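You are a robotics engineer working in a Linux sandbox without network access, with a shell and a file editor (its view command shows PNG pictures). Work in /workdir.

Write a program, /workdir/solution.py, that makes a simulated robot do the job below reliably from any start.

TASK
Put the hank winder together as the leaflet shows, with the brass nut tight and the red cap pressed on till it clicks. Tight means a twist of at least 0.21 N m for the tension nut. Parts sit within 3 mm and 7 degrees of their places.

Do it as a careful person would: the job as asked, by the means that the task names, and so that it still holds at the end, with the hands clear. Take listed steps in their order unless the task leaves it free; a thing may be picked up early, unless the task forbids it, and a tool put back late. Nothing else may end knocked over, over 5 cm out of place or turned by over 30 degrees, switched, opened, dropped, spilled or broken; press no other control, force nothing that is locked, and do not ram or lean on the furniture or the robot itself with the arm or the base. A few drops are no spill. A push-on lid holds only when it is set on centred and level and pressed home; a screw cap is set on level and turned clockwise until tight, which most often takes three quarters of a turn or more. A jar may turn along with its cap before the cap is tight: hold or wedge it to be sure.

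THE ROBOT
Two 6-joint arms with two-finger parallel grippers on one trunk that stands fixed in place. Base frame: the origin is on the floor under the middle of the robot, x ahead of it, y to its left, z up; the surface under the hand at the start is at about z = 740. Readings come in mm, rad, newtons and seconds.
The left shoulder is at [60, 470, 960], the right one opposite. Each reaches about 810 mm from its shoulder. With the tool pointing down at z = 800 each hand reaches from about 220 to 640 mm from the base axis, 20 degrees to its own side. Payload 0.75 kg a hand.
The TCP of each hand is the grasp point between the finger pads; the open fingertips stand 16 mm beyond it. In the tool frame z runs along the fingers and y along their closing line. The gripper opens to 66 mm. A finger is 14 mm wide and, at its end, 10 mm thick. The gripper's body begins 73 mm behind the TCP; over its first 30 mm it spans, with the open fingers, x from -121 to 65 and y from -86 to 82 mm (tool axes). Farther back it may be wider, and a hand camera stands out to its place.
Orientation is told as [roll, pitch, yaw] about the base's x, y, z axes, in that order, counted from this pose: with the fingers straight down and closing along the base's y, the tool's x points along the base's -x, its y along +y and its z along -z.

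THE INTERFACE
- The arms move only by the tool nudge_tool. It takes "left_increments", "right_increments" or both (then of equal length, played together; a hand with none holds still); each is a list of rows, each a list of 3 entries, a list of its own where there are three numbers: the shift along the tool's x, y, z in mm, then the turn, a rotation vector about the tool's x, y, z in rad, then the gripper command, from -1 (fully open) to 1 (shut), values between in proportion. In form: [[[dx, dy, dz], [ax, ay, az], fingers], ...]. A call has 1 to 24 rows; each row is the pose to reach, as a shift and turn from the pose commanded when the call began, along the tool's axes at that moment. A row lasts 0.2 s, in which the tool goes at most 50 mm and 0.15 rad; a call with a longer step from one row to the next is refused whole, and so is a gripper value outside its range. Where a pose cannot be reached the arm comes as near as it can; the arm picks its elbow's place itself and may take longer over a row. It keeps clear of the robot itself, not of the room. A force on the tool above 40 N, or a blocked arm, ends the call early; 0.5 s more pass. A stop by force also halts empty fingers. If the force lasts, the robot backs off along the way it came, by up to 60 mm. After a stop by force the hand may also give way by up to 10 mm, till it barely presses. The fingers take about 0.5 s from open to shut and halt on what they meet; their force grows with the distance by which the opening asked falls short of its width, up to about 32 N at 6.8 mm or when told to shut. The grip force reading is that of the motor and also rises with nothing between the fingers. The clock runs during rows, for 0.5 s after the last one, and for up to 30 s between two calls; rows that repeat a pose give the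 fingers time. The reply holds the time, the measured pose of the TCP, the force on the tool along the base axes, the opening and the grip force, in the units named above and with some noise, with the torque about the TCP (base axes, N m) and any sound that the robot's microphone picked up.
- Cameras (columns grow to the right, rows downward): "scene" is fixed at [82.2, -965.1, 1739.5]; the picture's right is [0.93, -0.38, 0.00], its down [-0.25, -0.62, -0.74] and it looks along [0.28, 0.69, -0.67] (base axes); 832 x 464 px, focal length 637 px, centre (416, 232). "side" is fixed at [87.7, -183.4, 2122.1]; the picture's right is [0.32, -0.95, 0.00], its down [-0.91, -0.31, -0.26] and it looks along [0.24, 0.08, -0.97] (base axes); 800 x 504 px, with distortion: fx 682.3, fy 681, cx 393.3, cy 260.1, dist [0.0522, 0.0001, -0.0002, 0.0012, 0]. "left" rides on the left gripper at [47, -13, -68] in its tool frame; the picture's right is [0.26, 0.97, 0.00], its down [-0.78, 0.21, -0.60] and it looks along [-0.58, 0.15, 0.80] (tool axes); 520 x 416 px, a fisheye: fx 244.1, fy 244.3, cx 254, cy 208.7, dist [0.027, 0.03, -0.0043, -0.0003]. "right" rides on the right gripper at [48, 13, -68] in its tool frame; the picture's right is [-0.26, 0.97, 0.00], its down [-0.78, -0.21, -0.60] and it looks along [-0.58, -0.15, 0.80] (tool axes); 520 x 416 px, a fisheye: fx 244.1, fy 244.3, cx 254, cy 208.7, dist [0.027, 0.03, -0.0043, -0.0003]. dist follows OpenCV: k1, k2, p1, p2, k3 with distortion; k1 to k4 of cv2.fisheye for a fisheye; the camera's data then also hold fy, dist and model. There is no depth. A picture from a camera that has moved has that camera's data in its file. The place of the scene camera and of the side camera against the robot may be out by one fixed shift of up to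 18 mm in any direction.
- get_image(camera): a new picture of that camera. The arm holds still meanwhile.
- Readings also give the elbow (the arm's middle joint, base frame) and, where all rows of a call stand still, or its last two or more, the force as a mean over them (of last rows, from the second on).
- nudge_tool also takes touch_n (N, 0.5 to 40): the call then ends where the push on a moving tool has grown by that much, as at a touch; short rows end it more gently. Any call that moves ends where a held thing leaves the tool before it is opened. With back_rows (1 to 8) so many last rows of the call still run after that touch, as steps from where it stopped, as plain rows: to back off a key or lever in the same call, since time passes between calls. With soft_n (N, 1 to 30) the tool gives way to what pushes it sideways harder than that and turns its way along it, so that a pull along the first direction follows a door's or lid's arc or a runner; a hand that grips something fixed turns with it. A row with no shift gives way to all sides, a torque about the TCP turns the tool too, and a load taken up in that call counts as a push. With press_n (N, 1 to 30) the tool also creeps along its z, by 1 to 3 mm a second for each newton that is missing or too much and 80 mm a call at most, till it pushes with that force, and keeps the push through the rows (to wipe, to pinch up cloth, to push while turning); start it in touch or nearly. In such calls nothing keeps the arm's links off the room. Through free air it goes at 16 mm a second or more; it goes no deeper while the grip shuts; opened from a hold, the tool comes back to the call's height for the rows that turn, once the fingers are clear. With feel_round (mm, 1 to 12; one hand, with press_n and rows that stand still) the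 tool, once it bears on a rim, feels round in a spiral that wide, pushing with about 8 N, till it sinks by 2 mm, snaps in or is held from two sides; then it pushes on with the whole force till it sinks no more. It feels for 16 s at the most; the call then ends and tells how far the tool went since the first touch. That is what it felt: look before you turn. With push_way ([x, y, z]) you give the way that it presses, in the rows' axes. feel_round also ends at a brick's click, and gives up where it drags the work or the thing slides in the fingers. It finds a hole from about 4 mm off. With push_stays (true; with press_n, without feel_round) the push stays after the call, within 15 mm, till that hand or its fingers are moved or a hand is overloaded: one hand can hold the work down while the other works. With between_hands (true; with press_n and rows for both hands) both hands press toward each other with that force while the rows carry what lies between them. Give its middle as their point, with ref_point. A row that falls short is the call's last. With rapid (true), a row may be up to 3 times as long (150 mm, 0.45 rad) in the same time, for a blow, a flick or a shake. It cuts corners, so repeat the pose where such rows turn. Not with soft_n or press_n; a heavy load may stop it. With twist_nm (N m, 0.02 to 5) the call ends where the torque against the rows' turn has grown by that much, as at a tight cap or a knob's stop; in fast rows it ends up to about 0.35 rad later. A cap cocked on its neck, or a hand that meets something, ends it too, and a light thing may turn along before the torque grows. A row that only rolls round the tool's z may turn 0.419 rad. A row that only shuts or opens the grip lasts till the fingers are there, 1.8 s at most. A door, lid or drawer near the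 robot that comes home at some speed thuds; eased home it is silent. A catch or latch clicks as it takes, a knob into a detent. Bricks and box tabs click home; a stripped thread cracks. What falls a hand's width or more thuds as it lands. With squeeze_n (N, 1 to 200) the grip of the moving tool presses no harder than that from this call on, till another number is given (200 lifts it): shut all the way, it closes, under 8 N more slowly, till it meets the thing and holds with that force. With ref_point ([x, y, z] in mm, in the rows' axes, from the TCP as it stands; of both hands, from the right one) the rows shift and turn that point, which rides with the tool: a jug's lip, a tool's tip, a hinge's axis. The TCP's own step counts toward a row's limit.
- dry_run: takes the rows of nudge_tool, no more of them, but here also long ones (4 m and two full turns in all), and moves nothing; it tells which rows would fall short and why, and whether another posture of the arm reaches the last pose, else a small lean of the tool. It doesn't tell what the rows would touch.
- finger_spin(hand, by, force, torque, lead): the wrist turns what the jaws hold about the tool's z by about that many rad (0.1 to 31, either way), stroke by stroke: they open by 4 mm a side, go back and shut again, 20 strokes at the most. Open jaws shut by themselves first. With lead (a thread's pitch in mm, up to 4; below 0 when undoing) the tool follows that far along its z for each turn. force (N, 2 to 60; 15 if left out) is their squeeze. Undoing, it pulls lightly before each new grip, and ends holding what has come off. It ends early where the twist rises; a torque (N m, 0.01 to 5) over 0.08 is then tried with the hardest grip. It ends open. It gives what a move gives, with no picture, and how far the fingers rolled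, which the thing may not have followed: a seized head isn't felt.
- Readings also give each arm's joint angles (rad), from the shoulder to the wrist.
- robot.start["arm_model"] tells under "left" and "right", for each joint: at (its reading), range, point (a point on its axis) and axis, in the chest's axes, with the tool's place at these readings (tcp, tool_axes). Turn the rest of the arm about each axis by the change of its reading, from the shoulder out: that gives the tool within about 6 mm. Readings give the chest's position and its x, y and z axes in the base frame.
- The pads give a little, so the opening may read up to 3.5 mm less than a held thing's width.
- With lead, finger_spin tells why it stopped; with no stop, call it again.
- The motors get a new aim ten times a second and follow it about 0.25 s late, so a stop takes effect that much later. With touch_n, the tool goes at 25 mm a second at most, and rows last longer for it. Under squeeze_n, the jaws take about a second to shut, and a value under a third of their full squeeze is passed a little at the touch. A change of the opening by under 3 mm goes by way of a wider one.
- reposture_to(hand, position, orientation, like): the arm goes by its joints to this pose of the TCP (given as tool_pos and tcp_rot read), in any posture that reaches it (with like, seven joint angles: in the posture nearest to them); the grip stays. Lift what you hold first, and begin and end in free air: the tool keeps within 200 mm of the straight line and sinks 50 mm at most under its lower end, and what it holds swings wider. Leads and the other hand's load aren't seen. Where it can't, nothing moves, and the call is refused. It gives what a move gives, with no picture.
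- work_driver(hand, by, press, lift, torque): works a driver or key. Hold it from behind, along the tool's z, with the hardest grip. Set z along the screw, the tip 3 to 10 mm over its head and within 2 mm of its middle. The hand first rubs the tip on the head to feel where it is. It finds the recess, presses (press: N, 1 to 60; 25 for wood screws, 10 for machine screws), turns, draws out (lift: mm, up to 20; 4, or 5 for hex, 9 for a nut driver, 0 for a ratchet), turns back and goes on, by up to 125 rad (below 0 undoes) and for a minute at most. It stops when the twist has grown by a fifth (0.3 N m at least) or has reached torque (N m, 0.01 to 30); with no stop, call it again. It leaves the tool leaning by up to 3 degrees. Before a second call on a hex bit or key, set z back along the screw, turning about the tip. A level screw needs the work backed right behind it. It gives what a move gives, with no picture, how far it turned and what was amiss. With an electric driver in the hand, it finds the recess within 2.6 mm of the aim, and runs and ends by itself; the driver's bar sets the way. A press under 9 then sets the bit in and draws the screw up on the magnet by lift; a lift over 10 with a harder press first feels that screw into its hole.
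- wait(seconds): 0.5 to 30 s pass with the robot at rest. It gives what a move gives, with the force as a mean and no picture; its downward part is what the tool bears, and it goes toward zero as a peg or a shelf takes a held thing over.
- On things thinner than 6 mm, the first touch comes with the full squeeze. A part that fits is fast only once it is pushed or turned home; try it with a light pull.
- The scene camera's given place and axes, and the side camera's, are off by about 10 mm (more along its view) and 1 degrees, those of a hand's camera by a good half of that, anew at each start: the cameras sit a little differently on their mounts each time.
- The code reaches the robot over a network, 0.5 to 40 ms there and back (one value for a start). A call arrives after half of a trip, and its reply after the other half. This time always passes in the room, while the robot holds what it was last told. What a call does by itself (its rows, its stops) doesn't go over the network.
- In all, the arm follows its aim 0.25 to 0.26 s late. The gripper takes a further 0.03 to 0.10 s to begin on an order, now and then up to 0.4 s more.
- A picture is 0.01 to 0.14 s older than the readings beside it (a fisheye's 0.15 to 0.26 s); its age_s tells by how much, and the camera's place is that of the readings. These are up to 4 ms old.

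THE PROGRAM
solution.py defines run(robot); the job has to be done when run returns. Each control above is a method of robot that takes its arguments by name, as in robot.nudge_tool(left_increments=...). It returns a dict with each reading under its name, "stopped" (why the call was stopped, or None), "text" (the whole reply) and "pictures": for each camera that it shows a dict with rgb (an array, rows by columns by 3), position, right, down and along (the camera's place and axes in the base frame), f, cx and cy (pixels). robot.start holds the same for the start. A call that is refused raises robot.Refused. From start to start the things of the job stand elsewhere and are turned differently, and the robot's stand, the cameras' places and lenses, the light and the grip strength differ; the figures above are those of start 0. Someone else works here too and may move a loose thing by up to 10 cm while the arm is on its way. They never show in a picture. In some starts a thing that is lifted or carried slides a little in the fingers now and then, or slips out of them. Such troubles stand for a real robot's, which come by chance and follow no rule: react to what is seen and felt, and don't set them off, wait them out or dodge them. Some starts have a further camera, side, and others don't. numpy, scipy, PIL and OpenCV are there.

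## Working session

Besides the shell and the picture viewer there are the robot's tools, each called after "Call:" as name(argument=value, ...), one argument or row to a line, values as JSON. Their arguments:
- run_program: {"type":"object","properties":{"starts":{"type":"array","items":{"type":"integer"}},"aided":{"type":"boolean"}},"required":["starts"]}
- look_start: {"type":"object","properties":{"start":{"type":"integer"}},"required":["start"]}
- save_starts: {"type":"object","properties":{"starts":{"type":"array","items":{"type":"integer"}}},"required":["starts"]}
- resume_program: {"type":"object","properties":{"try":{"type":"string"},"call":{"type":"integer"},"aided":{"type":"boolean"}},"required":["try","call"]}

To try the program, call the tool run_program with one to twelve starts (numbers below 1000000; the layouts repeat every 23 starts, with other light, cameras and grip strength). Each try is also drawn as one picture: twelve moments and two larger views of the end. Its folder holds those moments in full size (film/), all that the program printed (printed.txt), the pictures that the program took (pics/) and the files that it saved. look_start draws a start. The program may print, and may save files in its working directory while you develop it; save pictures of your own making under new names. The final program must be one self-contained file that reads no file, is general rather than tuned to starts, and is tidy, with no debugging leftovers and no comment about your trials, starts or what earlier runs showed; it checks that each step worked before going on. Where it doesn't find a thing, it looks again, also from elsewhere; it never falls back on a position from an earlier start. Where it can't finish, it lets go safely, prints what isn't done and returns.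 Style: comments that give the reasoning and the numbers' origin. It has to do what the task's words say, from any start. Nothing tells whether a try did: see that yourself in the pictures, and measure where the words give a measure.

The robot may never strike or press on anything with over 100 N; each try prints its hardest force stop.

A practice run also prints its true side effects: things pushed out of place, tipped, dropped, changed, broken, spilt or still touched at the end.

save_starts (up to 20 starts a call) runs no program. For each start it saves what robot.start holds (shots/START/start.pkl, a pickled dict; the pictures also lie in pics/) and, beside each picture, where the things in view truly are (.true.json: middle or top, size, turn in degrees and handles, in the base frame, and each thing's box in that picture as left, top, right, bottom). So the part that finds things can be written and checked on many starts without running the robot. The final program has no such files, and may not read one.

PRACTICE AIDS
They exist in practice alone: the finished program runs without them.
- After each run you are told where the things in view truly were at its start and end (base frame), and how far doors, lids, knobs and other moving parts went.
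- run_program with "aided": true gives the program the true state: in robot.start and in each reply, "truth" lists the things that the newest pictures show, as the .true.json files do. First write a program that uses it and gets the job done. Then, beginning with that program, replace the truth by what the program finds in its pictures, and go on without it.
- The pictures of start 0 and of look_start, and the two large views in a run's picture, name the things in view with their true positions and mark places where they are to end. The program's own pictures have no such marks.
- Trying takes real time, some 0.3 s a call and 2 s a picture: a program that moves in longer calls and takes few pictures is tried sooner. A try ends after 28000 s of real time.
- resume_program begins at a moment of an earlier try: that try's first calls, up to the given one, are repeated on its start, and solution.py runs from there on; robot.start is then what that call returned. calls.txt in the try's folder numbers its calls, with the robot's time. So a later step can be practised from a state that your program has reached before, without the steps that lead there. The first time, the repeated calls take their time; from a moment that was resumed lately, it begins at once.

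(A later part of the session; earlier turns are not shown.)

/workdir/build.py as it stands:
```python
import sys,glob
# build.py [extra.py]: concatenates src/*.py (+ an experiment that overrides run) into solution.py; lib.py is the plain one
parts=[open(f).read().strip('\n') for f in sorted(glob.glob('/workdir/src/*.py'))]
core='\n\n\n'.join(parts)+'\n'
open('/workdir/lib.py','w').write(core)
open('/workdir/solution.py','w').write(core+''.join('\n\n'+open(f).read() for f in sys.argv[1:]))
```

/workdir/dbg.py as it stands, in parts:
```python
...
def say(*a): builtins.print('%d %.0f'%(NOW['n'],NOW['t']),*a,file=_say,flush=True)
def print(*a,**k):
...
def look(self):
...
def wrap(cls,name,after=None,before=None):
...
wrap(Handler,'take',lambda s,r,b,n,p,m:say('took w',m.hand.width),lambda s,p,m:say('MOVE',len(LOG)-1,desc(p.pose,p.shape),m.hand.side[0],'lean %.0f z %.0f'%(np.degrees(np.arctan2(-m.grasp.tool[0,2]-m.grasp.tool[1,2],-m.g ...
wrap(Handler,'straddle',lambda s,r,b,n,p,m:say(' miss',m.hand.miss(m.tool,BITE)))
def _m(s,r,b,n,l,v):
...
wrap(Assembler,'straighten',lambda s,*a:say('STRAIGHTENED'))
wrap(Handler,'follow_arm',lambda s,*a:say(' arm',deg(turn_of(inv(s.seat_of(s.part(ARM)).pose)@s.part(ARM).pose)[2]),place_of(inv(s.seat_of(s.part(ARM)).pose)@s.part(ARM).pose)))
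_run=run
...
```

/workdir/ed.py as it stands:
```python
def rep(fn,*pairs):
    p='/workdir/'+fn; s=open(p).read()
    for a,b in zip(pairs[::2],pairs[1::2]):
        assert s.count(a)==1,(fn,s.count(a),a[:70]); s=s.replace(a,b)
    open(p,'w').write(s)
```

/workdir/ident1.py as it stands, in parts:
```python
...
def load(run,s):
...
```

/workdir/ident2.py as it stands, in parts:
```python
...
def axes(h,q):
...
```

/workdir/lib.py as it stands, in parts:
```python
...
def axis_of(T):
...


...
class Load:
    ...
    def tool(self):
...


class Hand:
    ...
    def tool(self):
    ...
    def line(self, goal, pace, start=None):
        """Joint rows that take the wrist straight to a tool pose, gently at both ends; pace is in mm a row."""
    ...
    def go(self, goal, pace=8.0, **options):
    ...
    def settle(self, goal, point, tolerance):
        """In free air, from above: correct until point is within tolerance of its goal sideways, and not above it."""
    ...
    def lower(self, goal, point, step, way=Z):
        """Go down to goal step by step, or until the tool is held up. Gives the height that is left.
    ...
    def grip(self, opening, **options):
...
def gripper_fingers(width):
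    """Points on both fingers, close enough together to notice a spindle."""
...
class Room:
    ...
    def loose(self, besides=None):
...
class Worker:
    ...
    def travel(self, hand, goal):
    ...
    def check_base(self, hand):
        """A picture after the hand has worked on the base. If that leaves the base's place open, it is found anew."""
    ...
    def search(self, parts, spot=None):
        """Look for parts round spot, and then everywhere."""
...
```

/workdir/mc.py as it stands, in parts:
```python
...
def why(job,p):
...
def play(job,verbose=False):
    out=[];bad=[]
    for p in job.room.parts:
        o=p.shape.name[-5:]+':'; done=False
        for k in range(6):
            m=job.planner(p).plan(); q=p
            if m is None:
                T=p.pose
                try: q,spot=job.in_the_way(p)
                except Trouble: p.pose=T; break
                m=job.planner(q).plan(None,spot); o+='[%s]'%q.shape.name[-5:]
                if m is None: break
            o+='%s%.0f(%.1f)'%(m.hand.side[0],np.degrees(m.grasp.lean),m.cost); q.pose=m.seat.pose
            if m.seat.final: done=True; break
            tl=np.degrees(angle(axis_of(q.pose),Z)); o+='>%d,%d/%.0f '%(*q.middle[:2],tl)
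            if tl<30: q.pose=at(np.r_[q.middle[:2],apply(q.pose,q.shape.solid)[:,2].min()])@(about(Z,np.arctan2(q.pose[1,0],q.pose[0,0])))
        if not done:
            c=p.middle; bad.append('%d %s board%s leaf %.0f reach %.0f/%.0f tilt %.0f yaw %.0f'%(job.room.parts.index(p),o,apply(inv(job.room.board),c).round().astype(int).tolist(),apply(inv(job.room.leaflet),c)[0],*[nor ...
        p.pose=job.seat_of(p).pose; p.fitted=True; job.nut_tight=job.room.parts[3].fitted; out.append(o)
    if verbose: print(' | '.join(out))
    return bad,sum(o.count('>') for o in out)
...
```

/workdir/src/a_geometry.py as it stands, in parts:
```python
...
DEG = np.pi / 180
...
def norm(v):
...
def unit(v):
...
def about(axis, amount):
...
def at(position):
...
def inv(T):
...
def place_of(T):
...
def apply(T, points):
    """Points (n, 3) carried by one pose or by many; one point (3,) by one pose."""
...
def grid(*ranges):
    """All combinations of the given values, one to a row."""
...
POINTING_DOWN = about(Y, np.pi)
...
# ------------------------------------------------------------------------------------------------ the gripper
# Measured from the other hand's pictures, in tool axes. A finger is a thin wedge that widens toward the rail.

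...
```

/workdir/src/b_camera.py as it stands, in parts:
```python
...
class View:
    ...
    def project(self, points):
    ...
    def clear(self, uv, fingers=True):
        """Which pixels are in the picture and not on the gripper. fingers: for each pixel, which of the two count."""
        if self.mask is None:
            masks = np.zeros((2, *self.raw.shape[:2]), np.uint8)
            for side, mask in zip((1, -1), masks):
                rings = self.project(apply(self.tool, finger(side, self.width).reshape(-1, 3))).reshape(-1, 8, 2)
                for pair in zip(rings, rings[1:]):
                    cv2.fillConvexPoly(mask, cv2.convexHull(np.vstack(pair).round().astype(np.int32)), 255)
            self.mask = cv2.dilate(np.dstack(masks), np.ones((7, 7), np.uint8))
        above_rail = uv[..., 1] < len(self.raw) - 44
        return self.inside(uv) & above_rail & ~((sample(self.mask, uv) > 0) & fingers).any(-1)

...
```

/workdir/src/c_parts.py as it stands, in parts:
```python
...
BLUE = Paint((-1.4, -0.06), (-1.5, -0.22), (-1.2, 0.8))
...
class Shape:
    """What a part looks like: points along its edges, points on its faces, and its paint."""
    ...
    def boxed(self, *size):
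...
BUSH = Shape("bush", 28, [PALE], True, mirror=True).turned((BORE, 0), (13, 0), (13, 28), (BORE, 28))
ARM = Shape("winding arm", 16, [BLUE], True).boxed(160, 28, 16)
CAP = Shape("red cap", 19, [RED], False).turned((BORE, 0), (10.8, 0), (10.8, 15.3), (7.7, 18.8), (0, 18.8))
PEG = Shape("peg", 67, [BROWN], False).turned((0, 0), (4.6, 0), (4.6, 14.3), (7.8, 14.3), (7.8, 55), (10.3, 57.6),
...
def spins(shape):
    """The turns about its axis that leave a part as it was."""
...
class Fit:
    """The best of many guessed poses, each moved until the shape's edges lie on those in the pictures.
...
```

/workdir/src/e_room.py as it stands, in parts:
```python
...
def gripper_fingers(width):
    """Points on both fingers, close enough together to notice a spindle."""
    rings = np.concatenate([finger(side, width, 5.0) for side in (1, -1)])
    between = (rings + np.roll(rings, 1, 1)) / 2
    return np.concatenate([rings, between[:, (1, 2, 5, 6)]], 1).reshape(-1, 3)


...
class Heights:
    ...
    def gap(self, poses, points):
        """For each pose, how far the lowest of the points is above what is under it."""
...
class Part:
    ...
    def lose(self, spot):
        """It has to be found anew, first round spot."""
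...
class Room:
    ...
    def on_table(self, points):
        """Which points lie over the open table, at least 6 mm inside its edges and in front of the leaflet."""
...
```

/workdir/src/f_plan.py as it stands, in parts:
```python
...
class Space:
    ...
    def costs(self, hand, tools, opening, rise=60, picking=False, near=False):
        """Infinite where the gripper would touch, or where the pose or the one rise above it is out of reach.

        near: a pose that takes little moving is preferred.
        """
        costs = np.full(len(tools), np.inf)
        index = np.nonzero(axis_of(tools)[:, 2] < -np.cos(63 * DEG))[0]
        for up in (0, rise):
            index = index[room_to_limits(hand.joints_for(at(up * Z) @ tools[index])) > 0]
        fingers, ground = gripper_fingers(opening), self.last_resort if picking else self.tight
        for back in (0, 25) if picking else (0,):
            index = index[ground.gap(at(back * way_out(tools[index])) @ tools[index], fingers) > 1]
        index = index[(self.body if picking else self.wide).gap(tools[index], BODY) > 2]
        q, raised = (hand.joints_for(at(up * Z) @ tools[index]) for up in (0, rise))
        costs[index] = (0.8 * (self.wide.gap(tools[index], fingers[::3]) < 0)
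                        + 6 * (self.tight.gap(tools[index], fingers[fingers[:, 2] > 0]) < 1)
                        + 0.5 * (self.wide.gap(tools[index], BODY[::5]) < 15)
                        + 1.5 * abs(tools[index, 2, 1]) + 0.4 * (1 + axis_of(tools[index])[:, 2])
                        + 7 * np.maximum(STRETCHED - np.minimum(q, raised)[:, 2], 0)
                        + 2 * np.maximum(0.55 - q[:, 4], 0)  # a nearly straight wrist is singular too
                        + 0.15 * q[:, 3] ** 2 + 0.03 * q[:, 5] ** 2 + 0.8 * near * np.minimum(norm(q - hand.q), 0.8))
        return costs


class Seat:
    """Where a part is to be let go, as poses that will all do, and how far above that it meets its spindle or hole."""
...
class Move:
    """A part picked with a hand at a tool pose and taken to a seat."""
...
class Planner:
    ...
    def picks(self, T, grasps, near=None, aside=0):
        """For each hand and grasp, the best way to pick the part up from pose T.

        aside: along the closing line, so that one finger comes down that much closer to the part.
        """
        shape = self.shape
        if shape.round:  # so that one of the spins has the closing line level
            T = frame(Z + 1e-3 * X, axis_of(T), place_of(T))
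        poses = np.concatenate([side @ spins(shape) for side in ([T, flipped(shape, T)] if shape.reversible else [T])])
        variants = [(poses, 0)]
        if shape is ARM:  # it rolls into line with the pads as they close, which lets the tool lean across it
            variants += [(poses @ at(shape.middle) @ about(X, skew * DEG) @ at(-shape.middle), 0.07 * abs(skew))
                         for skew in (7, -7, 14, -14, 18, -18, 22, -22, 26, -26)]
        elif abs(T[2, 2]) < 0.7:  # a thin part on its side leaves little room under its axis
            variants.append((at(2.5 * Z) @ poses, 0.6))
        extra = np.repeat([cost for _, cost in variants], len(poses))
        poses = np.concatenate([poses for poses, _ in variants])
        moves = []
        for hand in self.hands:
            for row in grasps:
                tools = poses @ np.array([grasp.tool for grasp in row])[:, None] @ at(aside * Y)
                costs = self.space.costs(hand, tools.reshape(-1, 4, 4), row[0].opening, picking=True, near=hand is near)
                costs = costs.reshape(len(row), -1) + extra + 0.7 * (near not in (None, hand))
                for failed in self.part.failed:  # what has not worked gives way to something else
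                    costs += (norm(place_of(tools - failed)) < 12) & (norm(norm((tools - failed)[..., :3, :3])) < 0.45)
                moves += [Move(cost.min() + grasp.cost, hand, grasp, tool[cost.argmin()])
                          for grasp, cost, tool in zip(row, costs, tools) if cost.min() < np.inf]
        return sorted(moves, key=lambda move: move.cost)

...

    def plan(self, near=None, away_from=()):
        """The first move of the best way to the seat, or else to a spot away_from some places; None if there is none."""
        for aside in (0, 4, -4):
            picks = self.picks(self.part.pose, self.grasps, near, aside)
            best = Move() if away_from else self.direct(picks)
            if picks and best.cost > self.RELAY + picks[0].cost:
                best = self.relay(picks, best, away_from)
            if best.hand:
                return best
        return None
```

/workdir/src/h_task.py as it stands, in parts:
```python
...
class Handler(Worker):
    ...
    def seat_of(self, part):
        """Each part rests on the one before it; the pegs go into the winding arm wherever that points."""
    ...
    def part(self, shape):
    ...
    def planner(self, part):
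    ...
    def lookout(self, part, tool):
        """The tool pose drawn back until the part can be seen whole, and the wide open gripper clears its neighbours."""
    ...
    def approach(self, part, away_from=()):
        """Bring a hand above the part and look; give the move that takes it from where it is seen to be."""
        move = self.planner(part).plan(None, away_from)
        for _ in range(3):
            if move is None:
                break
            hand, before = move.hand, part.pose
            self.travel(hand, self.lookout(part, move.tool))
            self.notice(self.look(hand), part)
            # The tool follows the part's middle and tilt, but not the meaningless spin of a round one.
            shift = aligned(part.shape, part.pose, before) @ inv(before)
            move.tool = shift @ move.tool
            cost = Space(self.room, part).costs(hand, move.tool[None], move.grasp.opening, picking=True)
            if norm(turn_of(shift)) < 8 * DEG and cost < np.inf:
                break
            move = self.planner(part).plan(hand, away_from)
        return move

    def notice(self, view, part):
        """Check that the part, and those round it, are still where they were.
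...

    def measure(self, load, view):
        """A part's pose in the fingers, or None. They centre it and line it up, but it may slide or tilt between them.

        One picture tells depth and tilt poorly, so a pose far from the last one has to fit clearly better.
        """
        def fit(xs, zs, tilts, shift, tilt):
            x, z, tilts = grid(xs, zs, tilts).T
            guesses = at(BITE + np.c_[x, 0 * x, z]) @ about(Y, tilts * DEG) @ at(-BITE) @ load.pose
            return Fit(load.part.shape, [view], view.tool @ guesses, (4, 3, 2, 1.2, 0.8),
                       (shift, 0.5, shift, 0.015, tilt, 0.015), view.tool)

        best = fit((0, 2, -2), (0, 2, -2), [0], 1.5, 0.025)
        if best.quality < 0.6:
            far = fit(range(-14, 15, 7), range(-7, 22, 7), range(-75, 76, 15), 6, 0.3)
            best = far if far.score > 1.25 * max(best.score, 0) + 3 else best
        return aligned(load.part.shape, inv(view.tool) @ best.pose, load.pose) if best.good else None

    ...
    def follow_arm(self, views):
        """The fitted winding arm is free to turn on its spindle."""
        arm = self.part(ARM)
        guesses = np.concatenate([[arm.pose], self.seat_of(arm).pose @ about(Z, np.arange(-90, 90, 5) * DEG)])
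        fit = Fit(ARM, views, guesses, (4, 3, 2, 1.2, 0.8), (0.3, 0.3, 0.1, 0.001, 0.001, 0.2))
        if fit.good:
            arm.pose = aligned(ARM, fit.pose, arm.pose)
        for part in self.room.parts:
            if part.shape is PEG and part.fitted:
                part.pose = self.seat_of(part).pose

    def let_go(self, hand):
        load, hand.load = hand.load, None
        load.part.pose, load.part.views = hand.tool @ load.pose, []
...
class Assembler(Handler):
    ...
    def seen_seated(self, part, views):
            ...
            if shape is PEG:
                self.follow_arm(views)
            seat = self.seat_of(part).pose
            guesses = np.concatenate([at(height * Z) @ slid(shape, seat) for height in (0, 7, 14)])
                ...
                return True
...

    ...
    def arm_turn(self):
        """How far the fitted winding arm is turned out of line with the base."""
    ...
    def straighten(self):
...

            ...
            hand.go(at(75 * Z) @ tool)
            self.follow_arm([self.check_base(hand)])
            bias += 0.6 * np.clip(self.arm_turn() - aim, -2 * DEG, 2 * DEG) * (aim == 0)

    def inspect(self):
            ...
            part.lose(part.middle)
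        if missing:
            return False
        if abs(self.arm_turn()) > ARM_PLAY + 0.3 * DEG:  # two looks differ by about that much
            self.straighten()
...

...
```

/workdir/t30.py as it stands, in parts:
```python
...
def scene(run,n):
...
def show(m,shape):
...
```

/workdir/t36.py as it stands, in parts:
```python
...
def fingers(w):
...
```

```bash
cd /workdir; cat > lay.py <<'E'
from mc import *
import glob,re
runs={}
for f in sorted(glob.glob('runs/01[5-9]_start*/log.pkl')): runs[int(re.search(r'start(\d+)',f)[1])%23]=f.split('/')[1]
for k in eval(sys.argv[1]):
    L=pickle.load(open(f'runs/{runs[k]}/log.pkl','rb'))[0]; n=next(n for n,d in enumerate(L) if all(T is not None for T,_ in d['parts'])); del L
    job,V=scene(runs[k],n); del V
    print(k,end=' '); bad,_=play(job,True)
    if bad: print('   BAD',bad)
    sys.stdout.flush()
E
python build.py; (python lay.py "range(0,23,2)" > v/lay_old_a.txt & python lay.py "range(1,23,2)" > v/lay_old_b.txt; wait); sort -n v/lay_old_?.txt | cut -c1-330
```

```text
0 asher:l0(2.5)>356,-5/0 r0(0.5) | spool:r45(5.1)>428,-77/0 r0(0.0) | cone:r0(0.0) | nut:l-20(2.3)>348,-5/0 r0(0.0) | guide:r-15(0.9) | bush:l0(2.0)>348,-5/0 r0(0.0) | g arm:l30(4.5)>420,-109/0 r0(0.1) | d cap:r-10(0.4) | peg:r0(0.1) | peg:l0(2.0)>348,2/0 r0(0.0)
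1 asher:r5(0.8) | spool:l-50(4.0)>416,-41/0 r0(0.0) | cone:l-20(2.9)>416,-41/0 r0(0.0) | nut:l0(2.0)>344,6/0 r0(0.0) | guide:r40(3.4)>344,-49/0 r0(0.0) | bush:l45(4.7)>416,-41/8 r0(0.0) | g arm:l-5(2.6)>408,6/0 r-10(0.5) | d cap:l-25(2.5)>400,-25/0 r0(0.0) | peg:r15(1.1) | peg:l0(2.0)>352,6/0 r0(0.0)
2 asher:r0(0.7) | spool:l-20(2.3)>431,-44/0 r0(0.0) | cone:r-25(3.0) | nut:r-20(1.5) | guide:r45(4.1)>359,-44/0 r0(0.0) | bush:l0(2.0)>359,3/0 r0(0.0) | g arm:l-5(3.1)>423,19/0 r-15(1.0) | d cap:r-10(0.5) | peg:l-20(2.3)>359,-44/0 r0(0.0) | peg:l0(2.0)>359,3/0 r0(0.0)
3 asher:r0(0.5) | spool:l-20(2.3)>355,-87/0 r0(0.0) | cone:l-40(5.0)>363,-119/8 r0(0.0) | nut:l0(2.0)>363,-7/0 r0(0.0) | guide:l-35(3.3)>363,-111/0 r0(0.0) | bush:l-55(5.5)>363,0/0 r0(0.0) | g arm:l-25(2.7)>363,-119/0 r0(0.1) | d cap:r10(0.7) | peg:r-40(3.3)>395,-15/0 r0(0.0) | peg:r-20(1.5)
4 asher:r0(0.5) | spool:l-15(2.2)>418,-32/0 r0(0.0) | cone:l-15(2.8)>346,15/0 r0(0.0) | nut:l0(2.0)>346,7/0 r0(0.0) | guide:r35(3.2)>346,-48/0 r0(0.0) | bush:r50(4.9)>346,-48/8 r0(0.0) | g arm:[peg]r5(2.5)>346,-48/0 r25(4.8)>346,-208/0 r0(0.1) | d cap:l-10(2.1)>346,15/0 r0(0.0) | peg:r0(0.0) | peg:l-30(2.7)>410,-40/0 r0(0.0)
5 asher:l0(2.5)>351,1/0 r0(0.5) | spool:r25(2.6) | cone:l0(2.0)>351,-6/0 r0(0.0) | nut:r0(0.0) | guide:r-15(0.9) | bush:r50(5.1)>351,-38/8 r0(0.0) | g arm:r15(2.4) | d cap:r-125(13.2)>351,65/90 l-55(4.9)>351,9/8 r0(0.0) | peg:l-35(2.9)>439,-70/0 r0(0.0) | peg:r0(0.0)
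6 asher:r15(2.0) | spool:l-50(5.1)>453,-54/0 r-5(0.1) | cone:l-5(2.2)>389,-14/0 r0(0.0) | nut:l-10(2.1)>389,-38/0 r0(0.0) | guide:r-55(5.0)>397,-38/0 r0(0.0) | bush:l-20(2.3)>397,-38/0 r0(0.0) | g arm:l-35(4.4)>397,-198/0 r0(0.1) | d cap:r35(4.1)>389,-46/0 r0(0.0) | peg:l-15(2.2)>389,-46/0 r0(0.0) | peg:l-15(2.2)>389,-46/0 r0(0.
7 asher:r0(0.5) | spool:l-15(2.2)>414,-36/0 r0(0.0) | cone:l-45(4.2)>414,-44/8 r0(0.0) | nut:l-10(2.1)>358,11/0 r0(0.0) | guide:r40(3.4)>342,-28/0 r0(0.0) | bush:r0(0.0) | g arm:l-25(4.3)>414,-4/0 r-5(0.1) | d cap:r-5(0.3) | peg:r0(0.0) | peg:l0(2.0)>342,-4/0 r0(0.0)
8 asher:r45(7.2)>346,-154/8 r0(0.5) | spool:l35(3.2)>418,-50/0 r0(0.0) | cone:r0(0.0) | nut:r5(0.9) | guide:r10(0.6) | bush:r0(0.0) | g arm:r10(1.7) | d cap:r50(5.0)>338,-82/16 r0(0.0) | peg:r-10(0.4) | peg:l0(2.0)>338,-2/0 r0(0.0)
9 asher:r-15(2.1) | spool:l-5(2.4)>343,-32/0 r-5(0.1) | cone:l-30(4.2)>343,-88/0 r-5(0.1) | nut:l50(5.4)>343,39/16 r-5(0.1) | guide:l-30(2.8)>351,-72/0 r0(0.0) | bush:l-5(2.0)>343,-32/0 r0(0.0) | g arm:l-15(3.4)>351,-72/0 r0(0.1) | d cap:l45(4.4)>343,31/8 r-5(0.1) | peg:l-5(2.0)>343,-32/0 r0(0.0) | peg:l-20(2.3)>343,-32/0 r0(0.0
10 asher:l0(2.6)>303,31/0 r0(0.6) | spool:l-25(2.6)>415,-32/0 r0(0.0) | cone:r25(4.5) | nut:r0(0.0) | guide:r-5(0.1) | bush:r15(1.2) | g arm:r5(2.0) | d cap:l0(2.0)>295,31/0 r0(0.0) | peg:r20(1.9) | peg:r0(0.0)
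11 asher:r0(0.5) | spool:l-35(3.0)>467,-81/0 r0(0.0) | cone:l0(2.0)>347,14/0 r0(0.0) | nut:r5(0.1) | guide:r10(0.8) | bush:r15(2.2) | g arm:r20(2.1) | d cap:r25(2.6) | peg:r0(0.0) | peg:l-20(2.3)>339,-57/0 r0(0.0)
12 asher:r-5(0.6) | spool:l-25(2.4)>440,-54/0 r0(0.0) | cone:r10(1.3) | nut:l0(2.0)>376,1/0 r0(0.0) | guide:r40(3.8)>376,-54/0 r0(0.0) | bush:l-25(2.6)>376,-38/0 r0(0.0) | g arm:r0(0.1) | d cap:l0(2.0)>368,1/0 r0(0.0) | peg:r-20(1.5) | peg:l0(2.0)>368,1/0 r0(0.0)
13 asher:l-5(2.8)>402,-4/0 r-5(0.6) | spool:l-15(2.2)>418,-36/0 r0(0.0) | cone:r15(2.0) | nut:r0(0.0) | guide:r35(3.1)>338,-148/0 r0(0.0) | bush:l45(4.7)>410,-52/8 r0(0.0) | g arm:l-15(4.4)>426,-4/0 r-10(0.5) | d cap:r-5(0.1) | peg:l35(3.1)>338,11/0 r0(0.0) | peg:l-25(2.5)>410,-36/0 r0(0.0)
14 asher:l0(2.9)>351,42/0 r-10(0.9) | spool:l-5(2.5)>367,-29/0 r5(0.3) | cone:l-20(3.8)>343,-69/0 r-5(0.2) | nut:r5(0.3) | guide:l-25(2.6)>351,-69/0 r0(0.0) | bush:l0(2.1)>343,-29/0 r0(0.0) | g arm:l10(2.4)>351,-69/0 r5(0.1) | d cap:l-150(12.3)>343,34/105 l-70(7.2)>343,34/24 r-5(0.1) | peg:l-15(2.2)>343,-29/0 r0(0.0) | peg:l-5(2
15 asher:r0(0.5) | spool:l-5(2.0)>341,3/0 r0(0.0) | cone:l0(2.0)>293,35/0 r0(0.0) | nut:r-25(2.5) | guide:r-5(0.1) | bush:r0(0.0) | g arm:l-5(2.2)>349,-28/0 r0(0.1) | d cap:l-15(2.2)>349,-12/0 r0(0.0) | peg:r-20(1.7) | peg:r0(0.0)
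16 asher:r5(0.8) | spool:l-25(2.8)>459,-48/0 r-5(0.1) | cone:l10(2.7)>419,-40/8 r0(0.0) | nut:r-35(3.0)>411,-40/0 r0(0.0) | guide:r35(3.1)>395,-88/0 r0(0.0) | bush:r20(1.7) | g arm:l-35(4.4)>363,-216/0 r0(0.1) | d cap:l-15(2.2)>411,-40/0 r0(0.0) | peg:l-10(2.1)>363,-48/0 r0(0.0) | peg:r-15(0.8)
17 asher:r15(1.7) | spool:l0(2.1)>367,3/0 r0(0.0) | cone:l-5(2.0)>359,-4/0 r0(0.0) | nut:l0(2.0)>359,-4/0 r0(0.0) | guide:l-30(2.8)>295,-76/0 r0(0.0) | bush:l-15(2.2)>335,-12/0 r0(0.0) | g arm:l-20(2.6)>303,-116/0 r0(0.1) | d cap:r-15(1.0) | peg:l0(2.0)>351,-4/0 r0(0.0) | peg:l0(2.0)>351,-4/0 r0(0.0)
18 asher:r15(1.9) | spool:l30(2.8)>342,-141/0 r0(0.0) | cone:r0(0.0) | nut:l0(2.0)>342,10/0 r0(0.0) | guide:r35(3.2)>342,-61/0 r0(0.0) | bush:l-20(2.3)>342,-45/0 r0(0.0) | g arm:l5(3.8)>406,10/0 r-10(0.5) | d cap:l-20(2.3)>342,-61/0 r0(0.0) | peg:l-15(2.2)>342,-61/0 r0(0.0) | peg:l-10(2.1)>342,-61/0 r0(0.0)
19 asher:r-10(1.2) | spool:l-15(2.2)>360,7/0 r0(0.0) | cone:l0(2.0)>368,0/0 r0(0.0) | nut:l-30(2.9)>296,-120/0 r0(0.0) | guide:l-20(2.3)>360,0/0 r0(0.0) | bush:r0(0.0) | g arm:l0(2.5)>360,55/0 r-10(0.4) | d cap:r-10(0.4) | peg:l5(2.0)>312,-8/0 r0(0.0) | peg:l-10(2.1)>352,0/0 r0(0.0)
20 asher:l0(2.5)>356,4/0 r0(0.5) | spool:l-20(2.4)>420,-43/0 r0(0.0) | cone:r30(7.4)>348,-43/0 r0(0.0) | nut:l0(2.0)>348,4/0 r0(0.0) | guide:r-30(2.7)>348,4/0 r0(0.0) | bush:l0(2.0)>356,4/0 r0(0.0) | g arm:l-20(2.8)>412,4/0 r-10(0.5) | d cap:l-35(3.0)>412,-43/0 r0(0.0) | peg:l-25(2.4)>348,-51/0 r0(0.0) | peg:l0(2.0)>348,4/0 r0(0
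21 asher:r0(1.0) | spool:l-15(2.6)>418,-16/0 r-5(0.1) | cone:l-5(2.3)>346,15/0 r0(0.0) | nut:l10(2.6)>346,7/0 r0(0.0) | guide:r-35(3.2)>346,0/0 r0(0.0) | bush:r-20(1.6) | g arm:l-25(15.5)>410,7/0 r-10(0.5) | d cap:r0(0.0) | peg:r0(0.1) | peg:r0(0.0)
22 asher:r0(0.6) | spool:l-30(2.8)>411,-103/0 r0(0.0) | cone:l0(2.0)>347,16/0 r0(0.0) | nut:r0(0.1) | guide:r20(1.8) | bush:l45(4.7)>387,-47/8 r0(0.0) | g arm:l-15(2.4)>419,-39/0 r0(0.1) | d cap:r15(1.4) | peg:l-125(14.4)>411,-39/90 r40(5.4)>355,-39/0 r0(0.0) | peg:r-45(4.9)>347,0/0 r0(0.0)
```

```bash
cd /workdir; python - <<'E'
from ed import rep
s=open('src/a_geometry.py').read()
i=s.index('# Measured from the other hand')
s=s[:i]+'''# In tool axes. In the other hand's pictures a finger is a thin wedge that widens toward the rail, but its end takes up
# the 14 x 10 mm of the robot's description.

OPEN = 66.0
TIPS = 16 * Z
BITE = 11.5 * Z  # on the pads, just behind their tips; this point is put on a part's axis
#                        z, x from, x to, y from, y to (y counts outward from half the opening)
FINGER_LOOK = np.array([[-73, -24, 24, 8, 30], [-55, -29, 29, 6.5, 27], [-45, -26, 28, 6, 26], [-25, -17, 21, 4, 20],
                        [15.5, -1.5, 9, 0, 2]])
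FINGER_BULK = np.vstack([FINGER_LOOK[:-1], [-2, -8, 14, 0, 10], [16, -7, 7, 0, 10]])


def finger(sections, side, width, step):
    """Rings of eight points round one finger, step apart from the rail to the tip."""
    z = np.linspace(sections[0, 0], sections[-1, 0], int(np.ptp(sections[:, 0]) / step) + 1)
    x0, x1, y0, y1 = (np.interp(z, sections[:, 0], column)[:, None] for column in sections[:, 1:].T)
    u, v = np.array([[0, 0.5, 1, 1, 1, 0.5, 0, 0], [0, 0, 0, 0.5, 1, 1, 1, 0.5]])
    return np.stack([x0 + u * (x1 - x0), side * (width / 2 + y0 + v * (y1 - y0)), z[:, None] + 0 * u], -1)
'''
open('src/a_geometry.py','w').write(s)
rep('src/b_camera.py','''                rings = self.project(apply(self.tool, finger(side, self.width).reshape(-1, 3))).reshape(-1, 8, 2)
''','''                rings = self.project(apply(self.tool, finger(FINGER_LOOK, side, self.width, 8)))
''')
rep('src/e_room.py','finger(side, width, 5.0)','finger(FINGER_BULK, side, width, 5)')
rep('src/c_parts.py','''ARM = Shape("winding arm", 16, [BLUE], True).boxed(160, 28, 16)
''','''# The winding arm shows its three holes only until the cap and the pegs are on; then it is a plain bar.
ARM, BAR = (Shape("winding arm", 16, [BLUE], True).boxed(160, 28, 16) for _ in range(2))
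''')
rep('src/f_plan.py','''for skew in (7, -7, 14, -14, 18, -18, 22, -22, 26, -26)]''','''for skew in (5, -5, 10, -10, 14, -14)]''',
'''    def plan(self, near=None, away_from=()):''','''    def pull(self):
        """The best way to drag the winding arm along its length, to where it can be picked up."""
        best, top = Move(), apply(self.part.pose, ARM.solid)
        core = ARM.middle + (ARM.solid[::7] - ARM.middle) * (1, 0.7, 0.7)  # it may brush along things
        azimuth, lean, roll = grid(np.arange(0, 360, 15), (0, 15, 25, 35, 45), (0, 180)).T * DEG
        for T in self.part.pose @ spins(ARM):
            way, end = unit(T[:3, 0] * (1, 1, 0)), apply(T, ARM.middle + 60 * X)
            end[2] = top[norm((top - end)[:, :2]) < 10, 2].max()
            tools = at(end + np.outer(7 * np.sin(lean), Z)) @ about(Z, azimuth) @ about(Y, lean) @ about(Z, roll)
            tools = tools @ POINTING_DOWN @ at(-TIPS)  # with the lower edge of the 14 mm wide tips on that end
            costs = np.array([self.space.costs(hand, tools, 0) for hand in self.hands])
            for length in range(30, 181, 30):
                shift = at(length * way)
                if self.space.tight.gap((shift @ T)[None], core)[0] < 0 or not self.room.on_table(apply(shift @ T, core)).all():
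                    break
                costs = np.maximum(costs, [self.space.costs(hand, shift @ tools, 0) for hand in self.hands])
                if costs.min() < best.cost:
                    cost = costs.min() + min([np.inf] + [move.cost for move in self.picks(shift @ T, self.grasps)])
                    hand, k = np.unravel_index(costs.argmin(), costs.shape)
                    if cost < best.cost:
                        best = Move(cost, self.hands[hand], None, tools[k], Seat((shift @ self.part.pose)[None]))
        return best if best.hand else None

    def plan(self, near=None, away_from=()):''')
rep('src/h_task.py','''    def measure(self, load, view):''','''    def drag(self, part):
        """Draw a part that no grasp reaches nearer, with the shut fingers on it. False if there is no way to."""
        move = self.planner(part).pull()
        if move:
            self.travel(move.hand, self.lookout(part, move.tool))
            self.notice(self.look(move.hand), part)
            move = self.planner(part).pull()
        if move is None:
            return False
        hand, pressed = move.hand, at(-5 * Z) @ move.tool  # with 5 to 10 N; the pads hold better than the table does
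        self.travel(hand, self.lookout(part, move.tool))
        hand.grip(0, squeeze_n=10)
        hand.settle(at(8 * Z) @ move.tool, TIPS, 1)
        hand.lower(pressed, TIPS, 3)
        hand.play(hand.line(move.seat.pose @ inv(part.pose) @ pressed, 5, pressed), pressing=True)
        hand.go(at(30 * Z) @ hand.tool)
        hand.grip(OPEN)
        part.lose(apply(move.seat.pose, part.shape.middle))
        return True

    def measure(self, load, view):''',
'''        """The fitted winding arm is free to turn on its spindle."""''','''        """The fitted winding arm is free to turn on its spindle. False if the pictures do not show where it points."""''',
'''        fit = Fit(ARM, views, guesses, (4, 3, 2, 1.2, 0.8), (0.3, 0.3, 0.1, 0.001, 0.001, 0.2))
        if fit.good:
''','''        fit = Fit(BAR, views, guesses, (4, 3, 2, 1.2, 0.8), (0.3, 0.3, 0.1, 0.001, 0.001, 0.2))
        seen = fit.quality > 0.33 and fit.edges > 15  # by its edges alone, as cap and pegs hide much of its blue
        if seen:
''',
'''                part.pose = self.seat_of(part).pose

    def let_go''','''                part.pose = self.seat_of(part).pose
        return seen

    def let_go''',
'''                if move is None:
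                    moving, places''','''                if move is None and part.shape is ARM and self.drag(part):
                    continue
                if move is None:
                    moving, places''',
'''            self.follow_arm([self.check_base(hand)])
''','''            if not self.follow_arm([self.check_base(hand)]):
                break
''',
'''        self.follow_arm(views)
        # The nut''','''        arm_seen = self.follow_arm(views)
        # The nut''',
'''        if missing:
            return False
        if abs(self.arm_turn())''','''        if missing or not arm_seen:
            return False
        if abs(self.arm_turn())''')
rep('mc.py','''            if m is None:
                T=p.pose''','''            if m is None and p.shape is ARM:
                t=time.time(); d=job.planner(p).pull()
                if d: o+='PULL%s%s(%.1f,%.0fs) '%(d.hand.side[0],place_of(d.seat.pose-p.pose).round(),d.cost,time.time()-t); p.pose=d.seat.pose; continue
            if m is None:
                T=p.pose''')
rep('dbg.py','''wrap(Handler,'straddle\'''','''wrap(Handler,'drag',lambda s,r,*a:say('DRAG',r))
wrap(Handler,'straddle\'''',"lambda s,*a:say(' arm',","lambda s,r,*a:say(' arm' if r else ' ARM UNSEEN',")
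E
python build.py; (python lay.py "range(0,23,2)" > v/lay_new_a.txt & python lay.py "range(1,23,2)" > v/lay_new_b.txt; wait); python - <<'E'
import re
def rd(k):
    d={}
    for f in 'ab':
        for l in open(f'v/lay_{k}_{f}.txt'):
            if l[0]==' ': print(l); continue
            n,r=l.split(' ',1); d[int(n)]=r.strip().split(' | ')
    return d
o,n=rd('old'),rd('new'); c=lambda s:sum(map(float,re.findall(r'\(([\d.]+)\)',s)))
for k in sorted(n):
    for a,b in zip(o[k],n[k]):
        if abs(c(a)-c(b))>1.3 or '[' in b: print(k,a,' => ',b)
E
```

```text
2 cone:r-25(3.0)  =>  cone:r30(4.8)>343,-124/0 r0(0.0)
3 bush:l-55(5.5)>363,0/0 r0(0.0)  =>  bush:l-60(14.2)>363,0/8 r0(0.0)
4 g arm:[peg]r5(2.5)>346,-48/0 r25(4.8)>346,-208/0 r0(0.1)  =>  g arm:[peg]r10(2.7)>346,-48/0 r-25(5.0)>354,-168/0 r5(0.1)
8 g arm:r10(1.7)  =>  g arm:r-20(3.2)
9 cone:l-30(4.2)>343,-88/0 r-5(0.1)  =>  cone:l-30(5.7)>343,-88/0 r-5(0.7)
10 cone:r25(4.5)  =>  cone:[peg]l-5(2.0)>295,31/0 l-15(3.2)>423,-32/0 r0(0.0)
10 peg:r20(1.9)  =>  peg:r0(0.0)
21 g arm:l-25(15.5)>410,7/0 r-10(0.5)  =>  g arm:PULLl[ 16. 149.   0.](10.1,0s) l-20(12.5)>410,7/0 r-10(0.5)
22 peg:l-125(14.4)>411,-39/90 r40(5.4)>355,-39/0 r0(0.0)  =>  peg:l-125(20.3)>355,40/90 l-50(4.4)>347,0/0 r0(0.0)
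```

```bash
cd /workdir; python - <<'E'
from ed import rep
s=open('src/f_plan.py').read()
i=s.index('    def pull(self):'); j=s.index('    def plan(self, near')
s=s[:i]+'''    def pull(self):
        """The best way to drag the winding arm, about along its length, to where it can be picked up; or None."""
        best, solid = Move(), apply(self.part.pose, ARM.solid)
        core = apply(self.part.pose, ARM.middle + 0.7 * (ARM.solid[::7] - ARM.middle) / (0.7, 1, 1))  # it may brush by
        azimuth, lean, roll = grid(np.arange(0, 360, 15), (0, 15, 25, 35, 45), (0, 180)).T * DEG
        # The lower edge of the 14 mm wide fingertips is set on the leading end, and the other end trails.
        tips = at(np.outer(7 * np.sin(lean), Z)) @ about(Z, azimuth) @ about(Y, lean) @ about(Z, roll) @ POINTING_DOWN
        for sign, turn in grid((1, -1), (0, 3, -3, 6, -6, 12, -12)):
            head, tail = apply(self.part.pose, ARM.middle + np.outer((60 * sign, -80 * sign), X))
            tools = at(np.r_[head[:2], solid[norm((solid - head)[:, :2]) < 10, 2].max()]) @ tips @ at(-TIPS)
            costs = np.array([self.space.costs(hand, tools, 0) for hand in self.hands])
            for length in range(0, 201, 20):
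                shift = at(tail) @ about(Z, turn * DEG) @ at(length * unit((head - tail) * (1, 1, 0)) - tail)
                if self.space.tight.gap(shift[None], core)[0] < 0 or not self.room.on_table(apply(shift, core)).all():
                    break
                costs = np.maximum(costs, [self.space.costs(hand, shift @ tools, 0) for hand in self.hands])
                if length > 0 and costs.min() < best.cost:
                    T, (hand, k) = shift @ self.part.pose, np.unravel_index(costs.argmin(), costs.shape)
                    cost = costs.min() + min([np.inf] + [move.cost for move in self.picks(T, self.grasps)])
                    if cost < best.cost:
                        best = Move(cost, self.hands[hand], None, tools[k], Seat(T[None]))
        return best if best.hand else None

'''+s[j:]
open('src/f_plan.py','w').write(s)
E
python build.py; python lay.py "[21]"; cat > t37.py <<'E'
from mc import *
import glob,re
runs={}
for f in sorted(glob.glob('runs/01[5-9]_start*/log.pkl')): runs[int(re.search(r'start(\d+)',f)[1])%23]=f.split('/')[1]
for a in sys.argv[1:]:
    k,i=map(int,a.split(':'))
    L=pickle.load(open(f'runs/{runs[k]}/log.pkl','rb'))[0]; n=next(n for n,d in enumerate(L) if all(T is not None for T,_ in d['parts'])); del L
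    job,V=scene(runs[k],n); del V
    for p in job.room.parts[:i]: p.pose=job.seat_of(p).pose; p.fitted=True
    p=job.room.parts[i]; print(runs[k],p.shape.name,p.middle,axis_of(p.pose),apply(inv(job.room.board),p.middle),why(job,p))
    print('  near',[(o.shape.name,(o.middle-p.middle).round()) for o in job.room.loose(p) if norm(o.middle-p.middle)<90])
    pl=job.planner(p); picks=pl.picks(p.pose,pl.grasps)
    for m in picks[:3]+[pl.plan()]:
        if m: F=gripper_fingers(m.grasp.opening); print('  ',show(m,p.shape),'gap %.1f'%pl.space.tight.gap(m.tool[None],F)[0])
E
python t37.py 3:5 22:8 10:2 9:2
```

```text
21 asher:r5(0.7) | spool:l-10(2.6)>418,-16/0 r-5(0.1) | cone:l0(2.3)>346,15/0 r0(0.0) | nut:l10(2.6)>346,7/0 r0(0.0) | guide:r-35(3.1)>346,0/0 r0(0.0) | bush:r-15(1.5) | g arm:PULLl[ -8. 160.   0.](2.8,1s) l-35(5.1)>410,7/0 r-10(0.5) | d cap:r0(0.0) | peg:r-10(0.4) | peg:r0(0.0)
019_start26 bush [318.03 160.31 752.98] [-1.   -0.02  0.01] [-169.93   14.35  752.98]  r[454, 437, 0, 0, 0] l[2760, 2695, 0, 0, 0] picks 5
  near [('peg', array([ -7., -41.,  21.]))]
   left cost 11.3 lean -60 hold [ 0.  0. 23.] tool [333. 164. 765.] z [-0.5  -0.31 -0.81] gap -1.8
   left cost 11.5 lean -70 hold [ 0.  0. 23.] tool [331. 164. 766.] z [-0.34 -0.33 -0.88] gap -1.1
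   left cost 11.6 lean -65 hold [ 0.  0. 23.] tool [332. 164. 765.] z [-0.42 -0.32 -0.85] gap -1.5
   left cost 14.2 lean -60 hold [ 0.  0. 23.] tool [333. 164. 765.] z [-0.5  -0.31 -0.81] -> [361.   1. 751.] tilt 8 gap -1.8
019_start22 peg [648.95 100.47 746.62] [ 1.   -0.01  0.09] [176.22  62.36 746.62]  r[0, 0, 0, 0, 0] l[231, 215, 0, 0, 0] picks 4
  near []
   left cost 9.1 lean -125 hold [ 0.  0. 23.] tool [631. 101. 757.] z [ 0.64 -0.   -0.77] gap 0.3
   left cost 10.1 lean -125 hold [ 0.  0. 30.] tool [638. 101. 758.] z [ 0.64 -0.   -0.77] gap 0.9
   left cost 11.8 lean -120 hold [ 0.  0. 40.] tool [649. 102. 759.] z [ 0.57 -0.15 -0.81] gap -2.6
   left cost 20.3 lean -125 hold [ 0.  0. 23.] tool [631. 101. 757.] z [ 0.64 -0.   -0.77] -> [323.  32. 759.] tilt 90 gap 0.3
019_start33 cone [503.57  21.57 757.38] [-0.  0.  1.] [ 98.92 -13.38 757.38]  r[413, 395, 44, 44, 0] l[659, 652, 0, 0, 0] picks 0
  near [('peg', array([-51.,  22.,  25.]))]
018_start32 cone [692.46 234.96 748.24] [-0.  0.  1.] [223.97  45.5  748.24]  r[0, 0, 0, 0, 0] l[323, 317, 107, 107, 44] picks 24
  near []
   left cost 2.5 lean -30 hold [0. 0. 9.] tool [687. 237. 759.] z [ 0.47 -0.17 -0.87] gap 2.0
   left cost 2.8 lean 30 hold [0. 0. 9.] tool [688. 239. 759.] z [ 0.39 -0.32 -0.87] gap 2.0
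   left cost 2.8 lean -35 hold [0. 0. 9.] tool [687. 239. 759.] z [ 0.44 -0.36 -0.82] gap 1.7
   left cost 5.7 lean -30 hold [0. 0. 9.] tool [687. 237. 759.] z [ 0.47 -0.17 -0.87] -> [343. -89. 740.] tilt 0 gap 2.0
```

```bash
cd /workdir; python - <<'E'
from ed import rep
rep('src/f_plan.py','''        costs[index] = (0.8 * (self.wide.gap(tools[index], fingers[::3]) < 0)
                        + 6 * (self.tight.gap(tools[index], fingers[fingers[:, 2] > 0]) < 1)
''','''        under_tips = self.tight.gap(tools[index], fingers[fingers[:, 2] > 0])
        costs[index] = (0.8 * (self.wide.gap(tools[index], fingers[::3]) < 0) + (under_tips < 1) * (4.5 - under_tips)
''')
E
python build.py dbg.py; python lay.py "[21,3,22]"; cat st2.py
```

```text
21 asher:r5(0.7) | spool:l-10(2.6)>418,-16/0 r-5(0.1) | cone:l0(2.3)>346,15/0 r0(0.0) | nut:l10(2.6)>346,7/0 r0(0.0) | guide:r-35(3.1)>346,0/0 r0(0.0) | bush:r-15(1.5) | g arm:PULLl[ -8. 160.   0.](2.8,1s) l-35(5.1)>410,7/0 r-10(0.5) | d cap:r0(0.0) | peg:r-10(0.4) | peg:r0(0.0)
3 asher:r5(0.2) | spool:l-15(2.2)>355,-87/0 r0(0.0) | cone:l-40(5.8)>363,-119/0 r0(0.0) | nut:l0(2.0)>363,-7/0 r0(0.0) | guide:l-35(3.2)>363,-111/0 r0(0.0) | bush:l-70(14.5)>363,0/16 r0(0.0) | g arm:l-25(3.1)>363,-119/0 r0(0.1) | d cap:r-10(0.6) | peg:r-35(3.3)>395,-15/0 r0(0.0) | peg:r-20(1.5)
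22 asher:r5(0.2) | spool:l-30(2.8)>411,-103/0 r0(0.0) | cone:l0(2.0)>347,16/0 r0(0.0) | nut:r0(0.0) | guide:r20(2.0) | bush:l50(5.0)>387,-47/8 r0(0.0) | g arm:l-15(2.7)>419,-39/0 r0(0.1) | d cap:r-15(1.6) | peg:l-125(18.5)>355,40/90 l-50(4.4)>347,0/0 r0(0.0) | peg:r-45(4.8)>347,0/0 r0(0.0)
import glob,re,sys,collections
S=collections.defaultdict(list)
for f in sorted(sum((glob.glob(f'runs/{r}_start*/say.txt') for r in sys.argv[1:]),[])):
    name=None;taps=0
    for l in open(f):
        m=re.match(r'\d+ \d+ MOVE \d+ (.*?) \[',l)
        if m: name=m[1];taps=0
        if 'lower enter' in l: taps+=1
        if 'enter True' in l: S[name].append(taps); taps=0
        m=re.match(r'(\d+) \d+ base (\d+) (\w+) \[(.*)\]',l)
        if m and (m[3]=='False' or max(abs(float(x)) for x in m[4].split()[:2])>2): print(f.split('/')[1],name,l.strip())
for k,v in S.items(): print(k,sorted(collections.Counter(v).items()))
```

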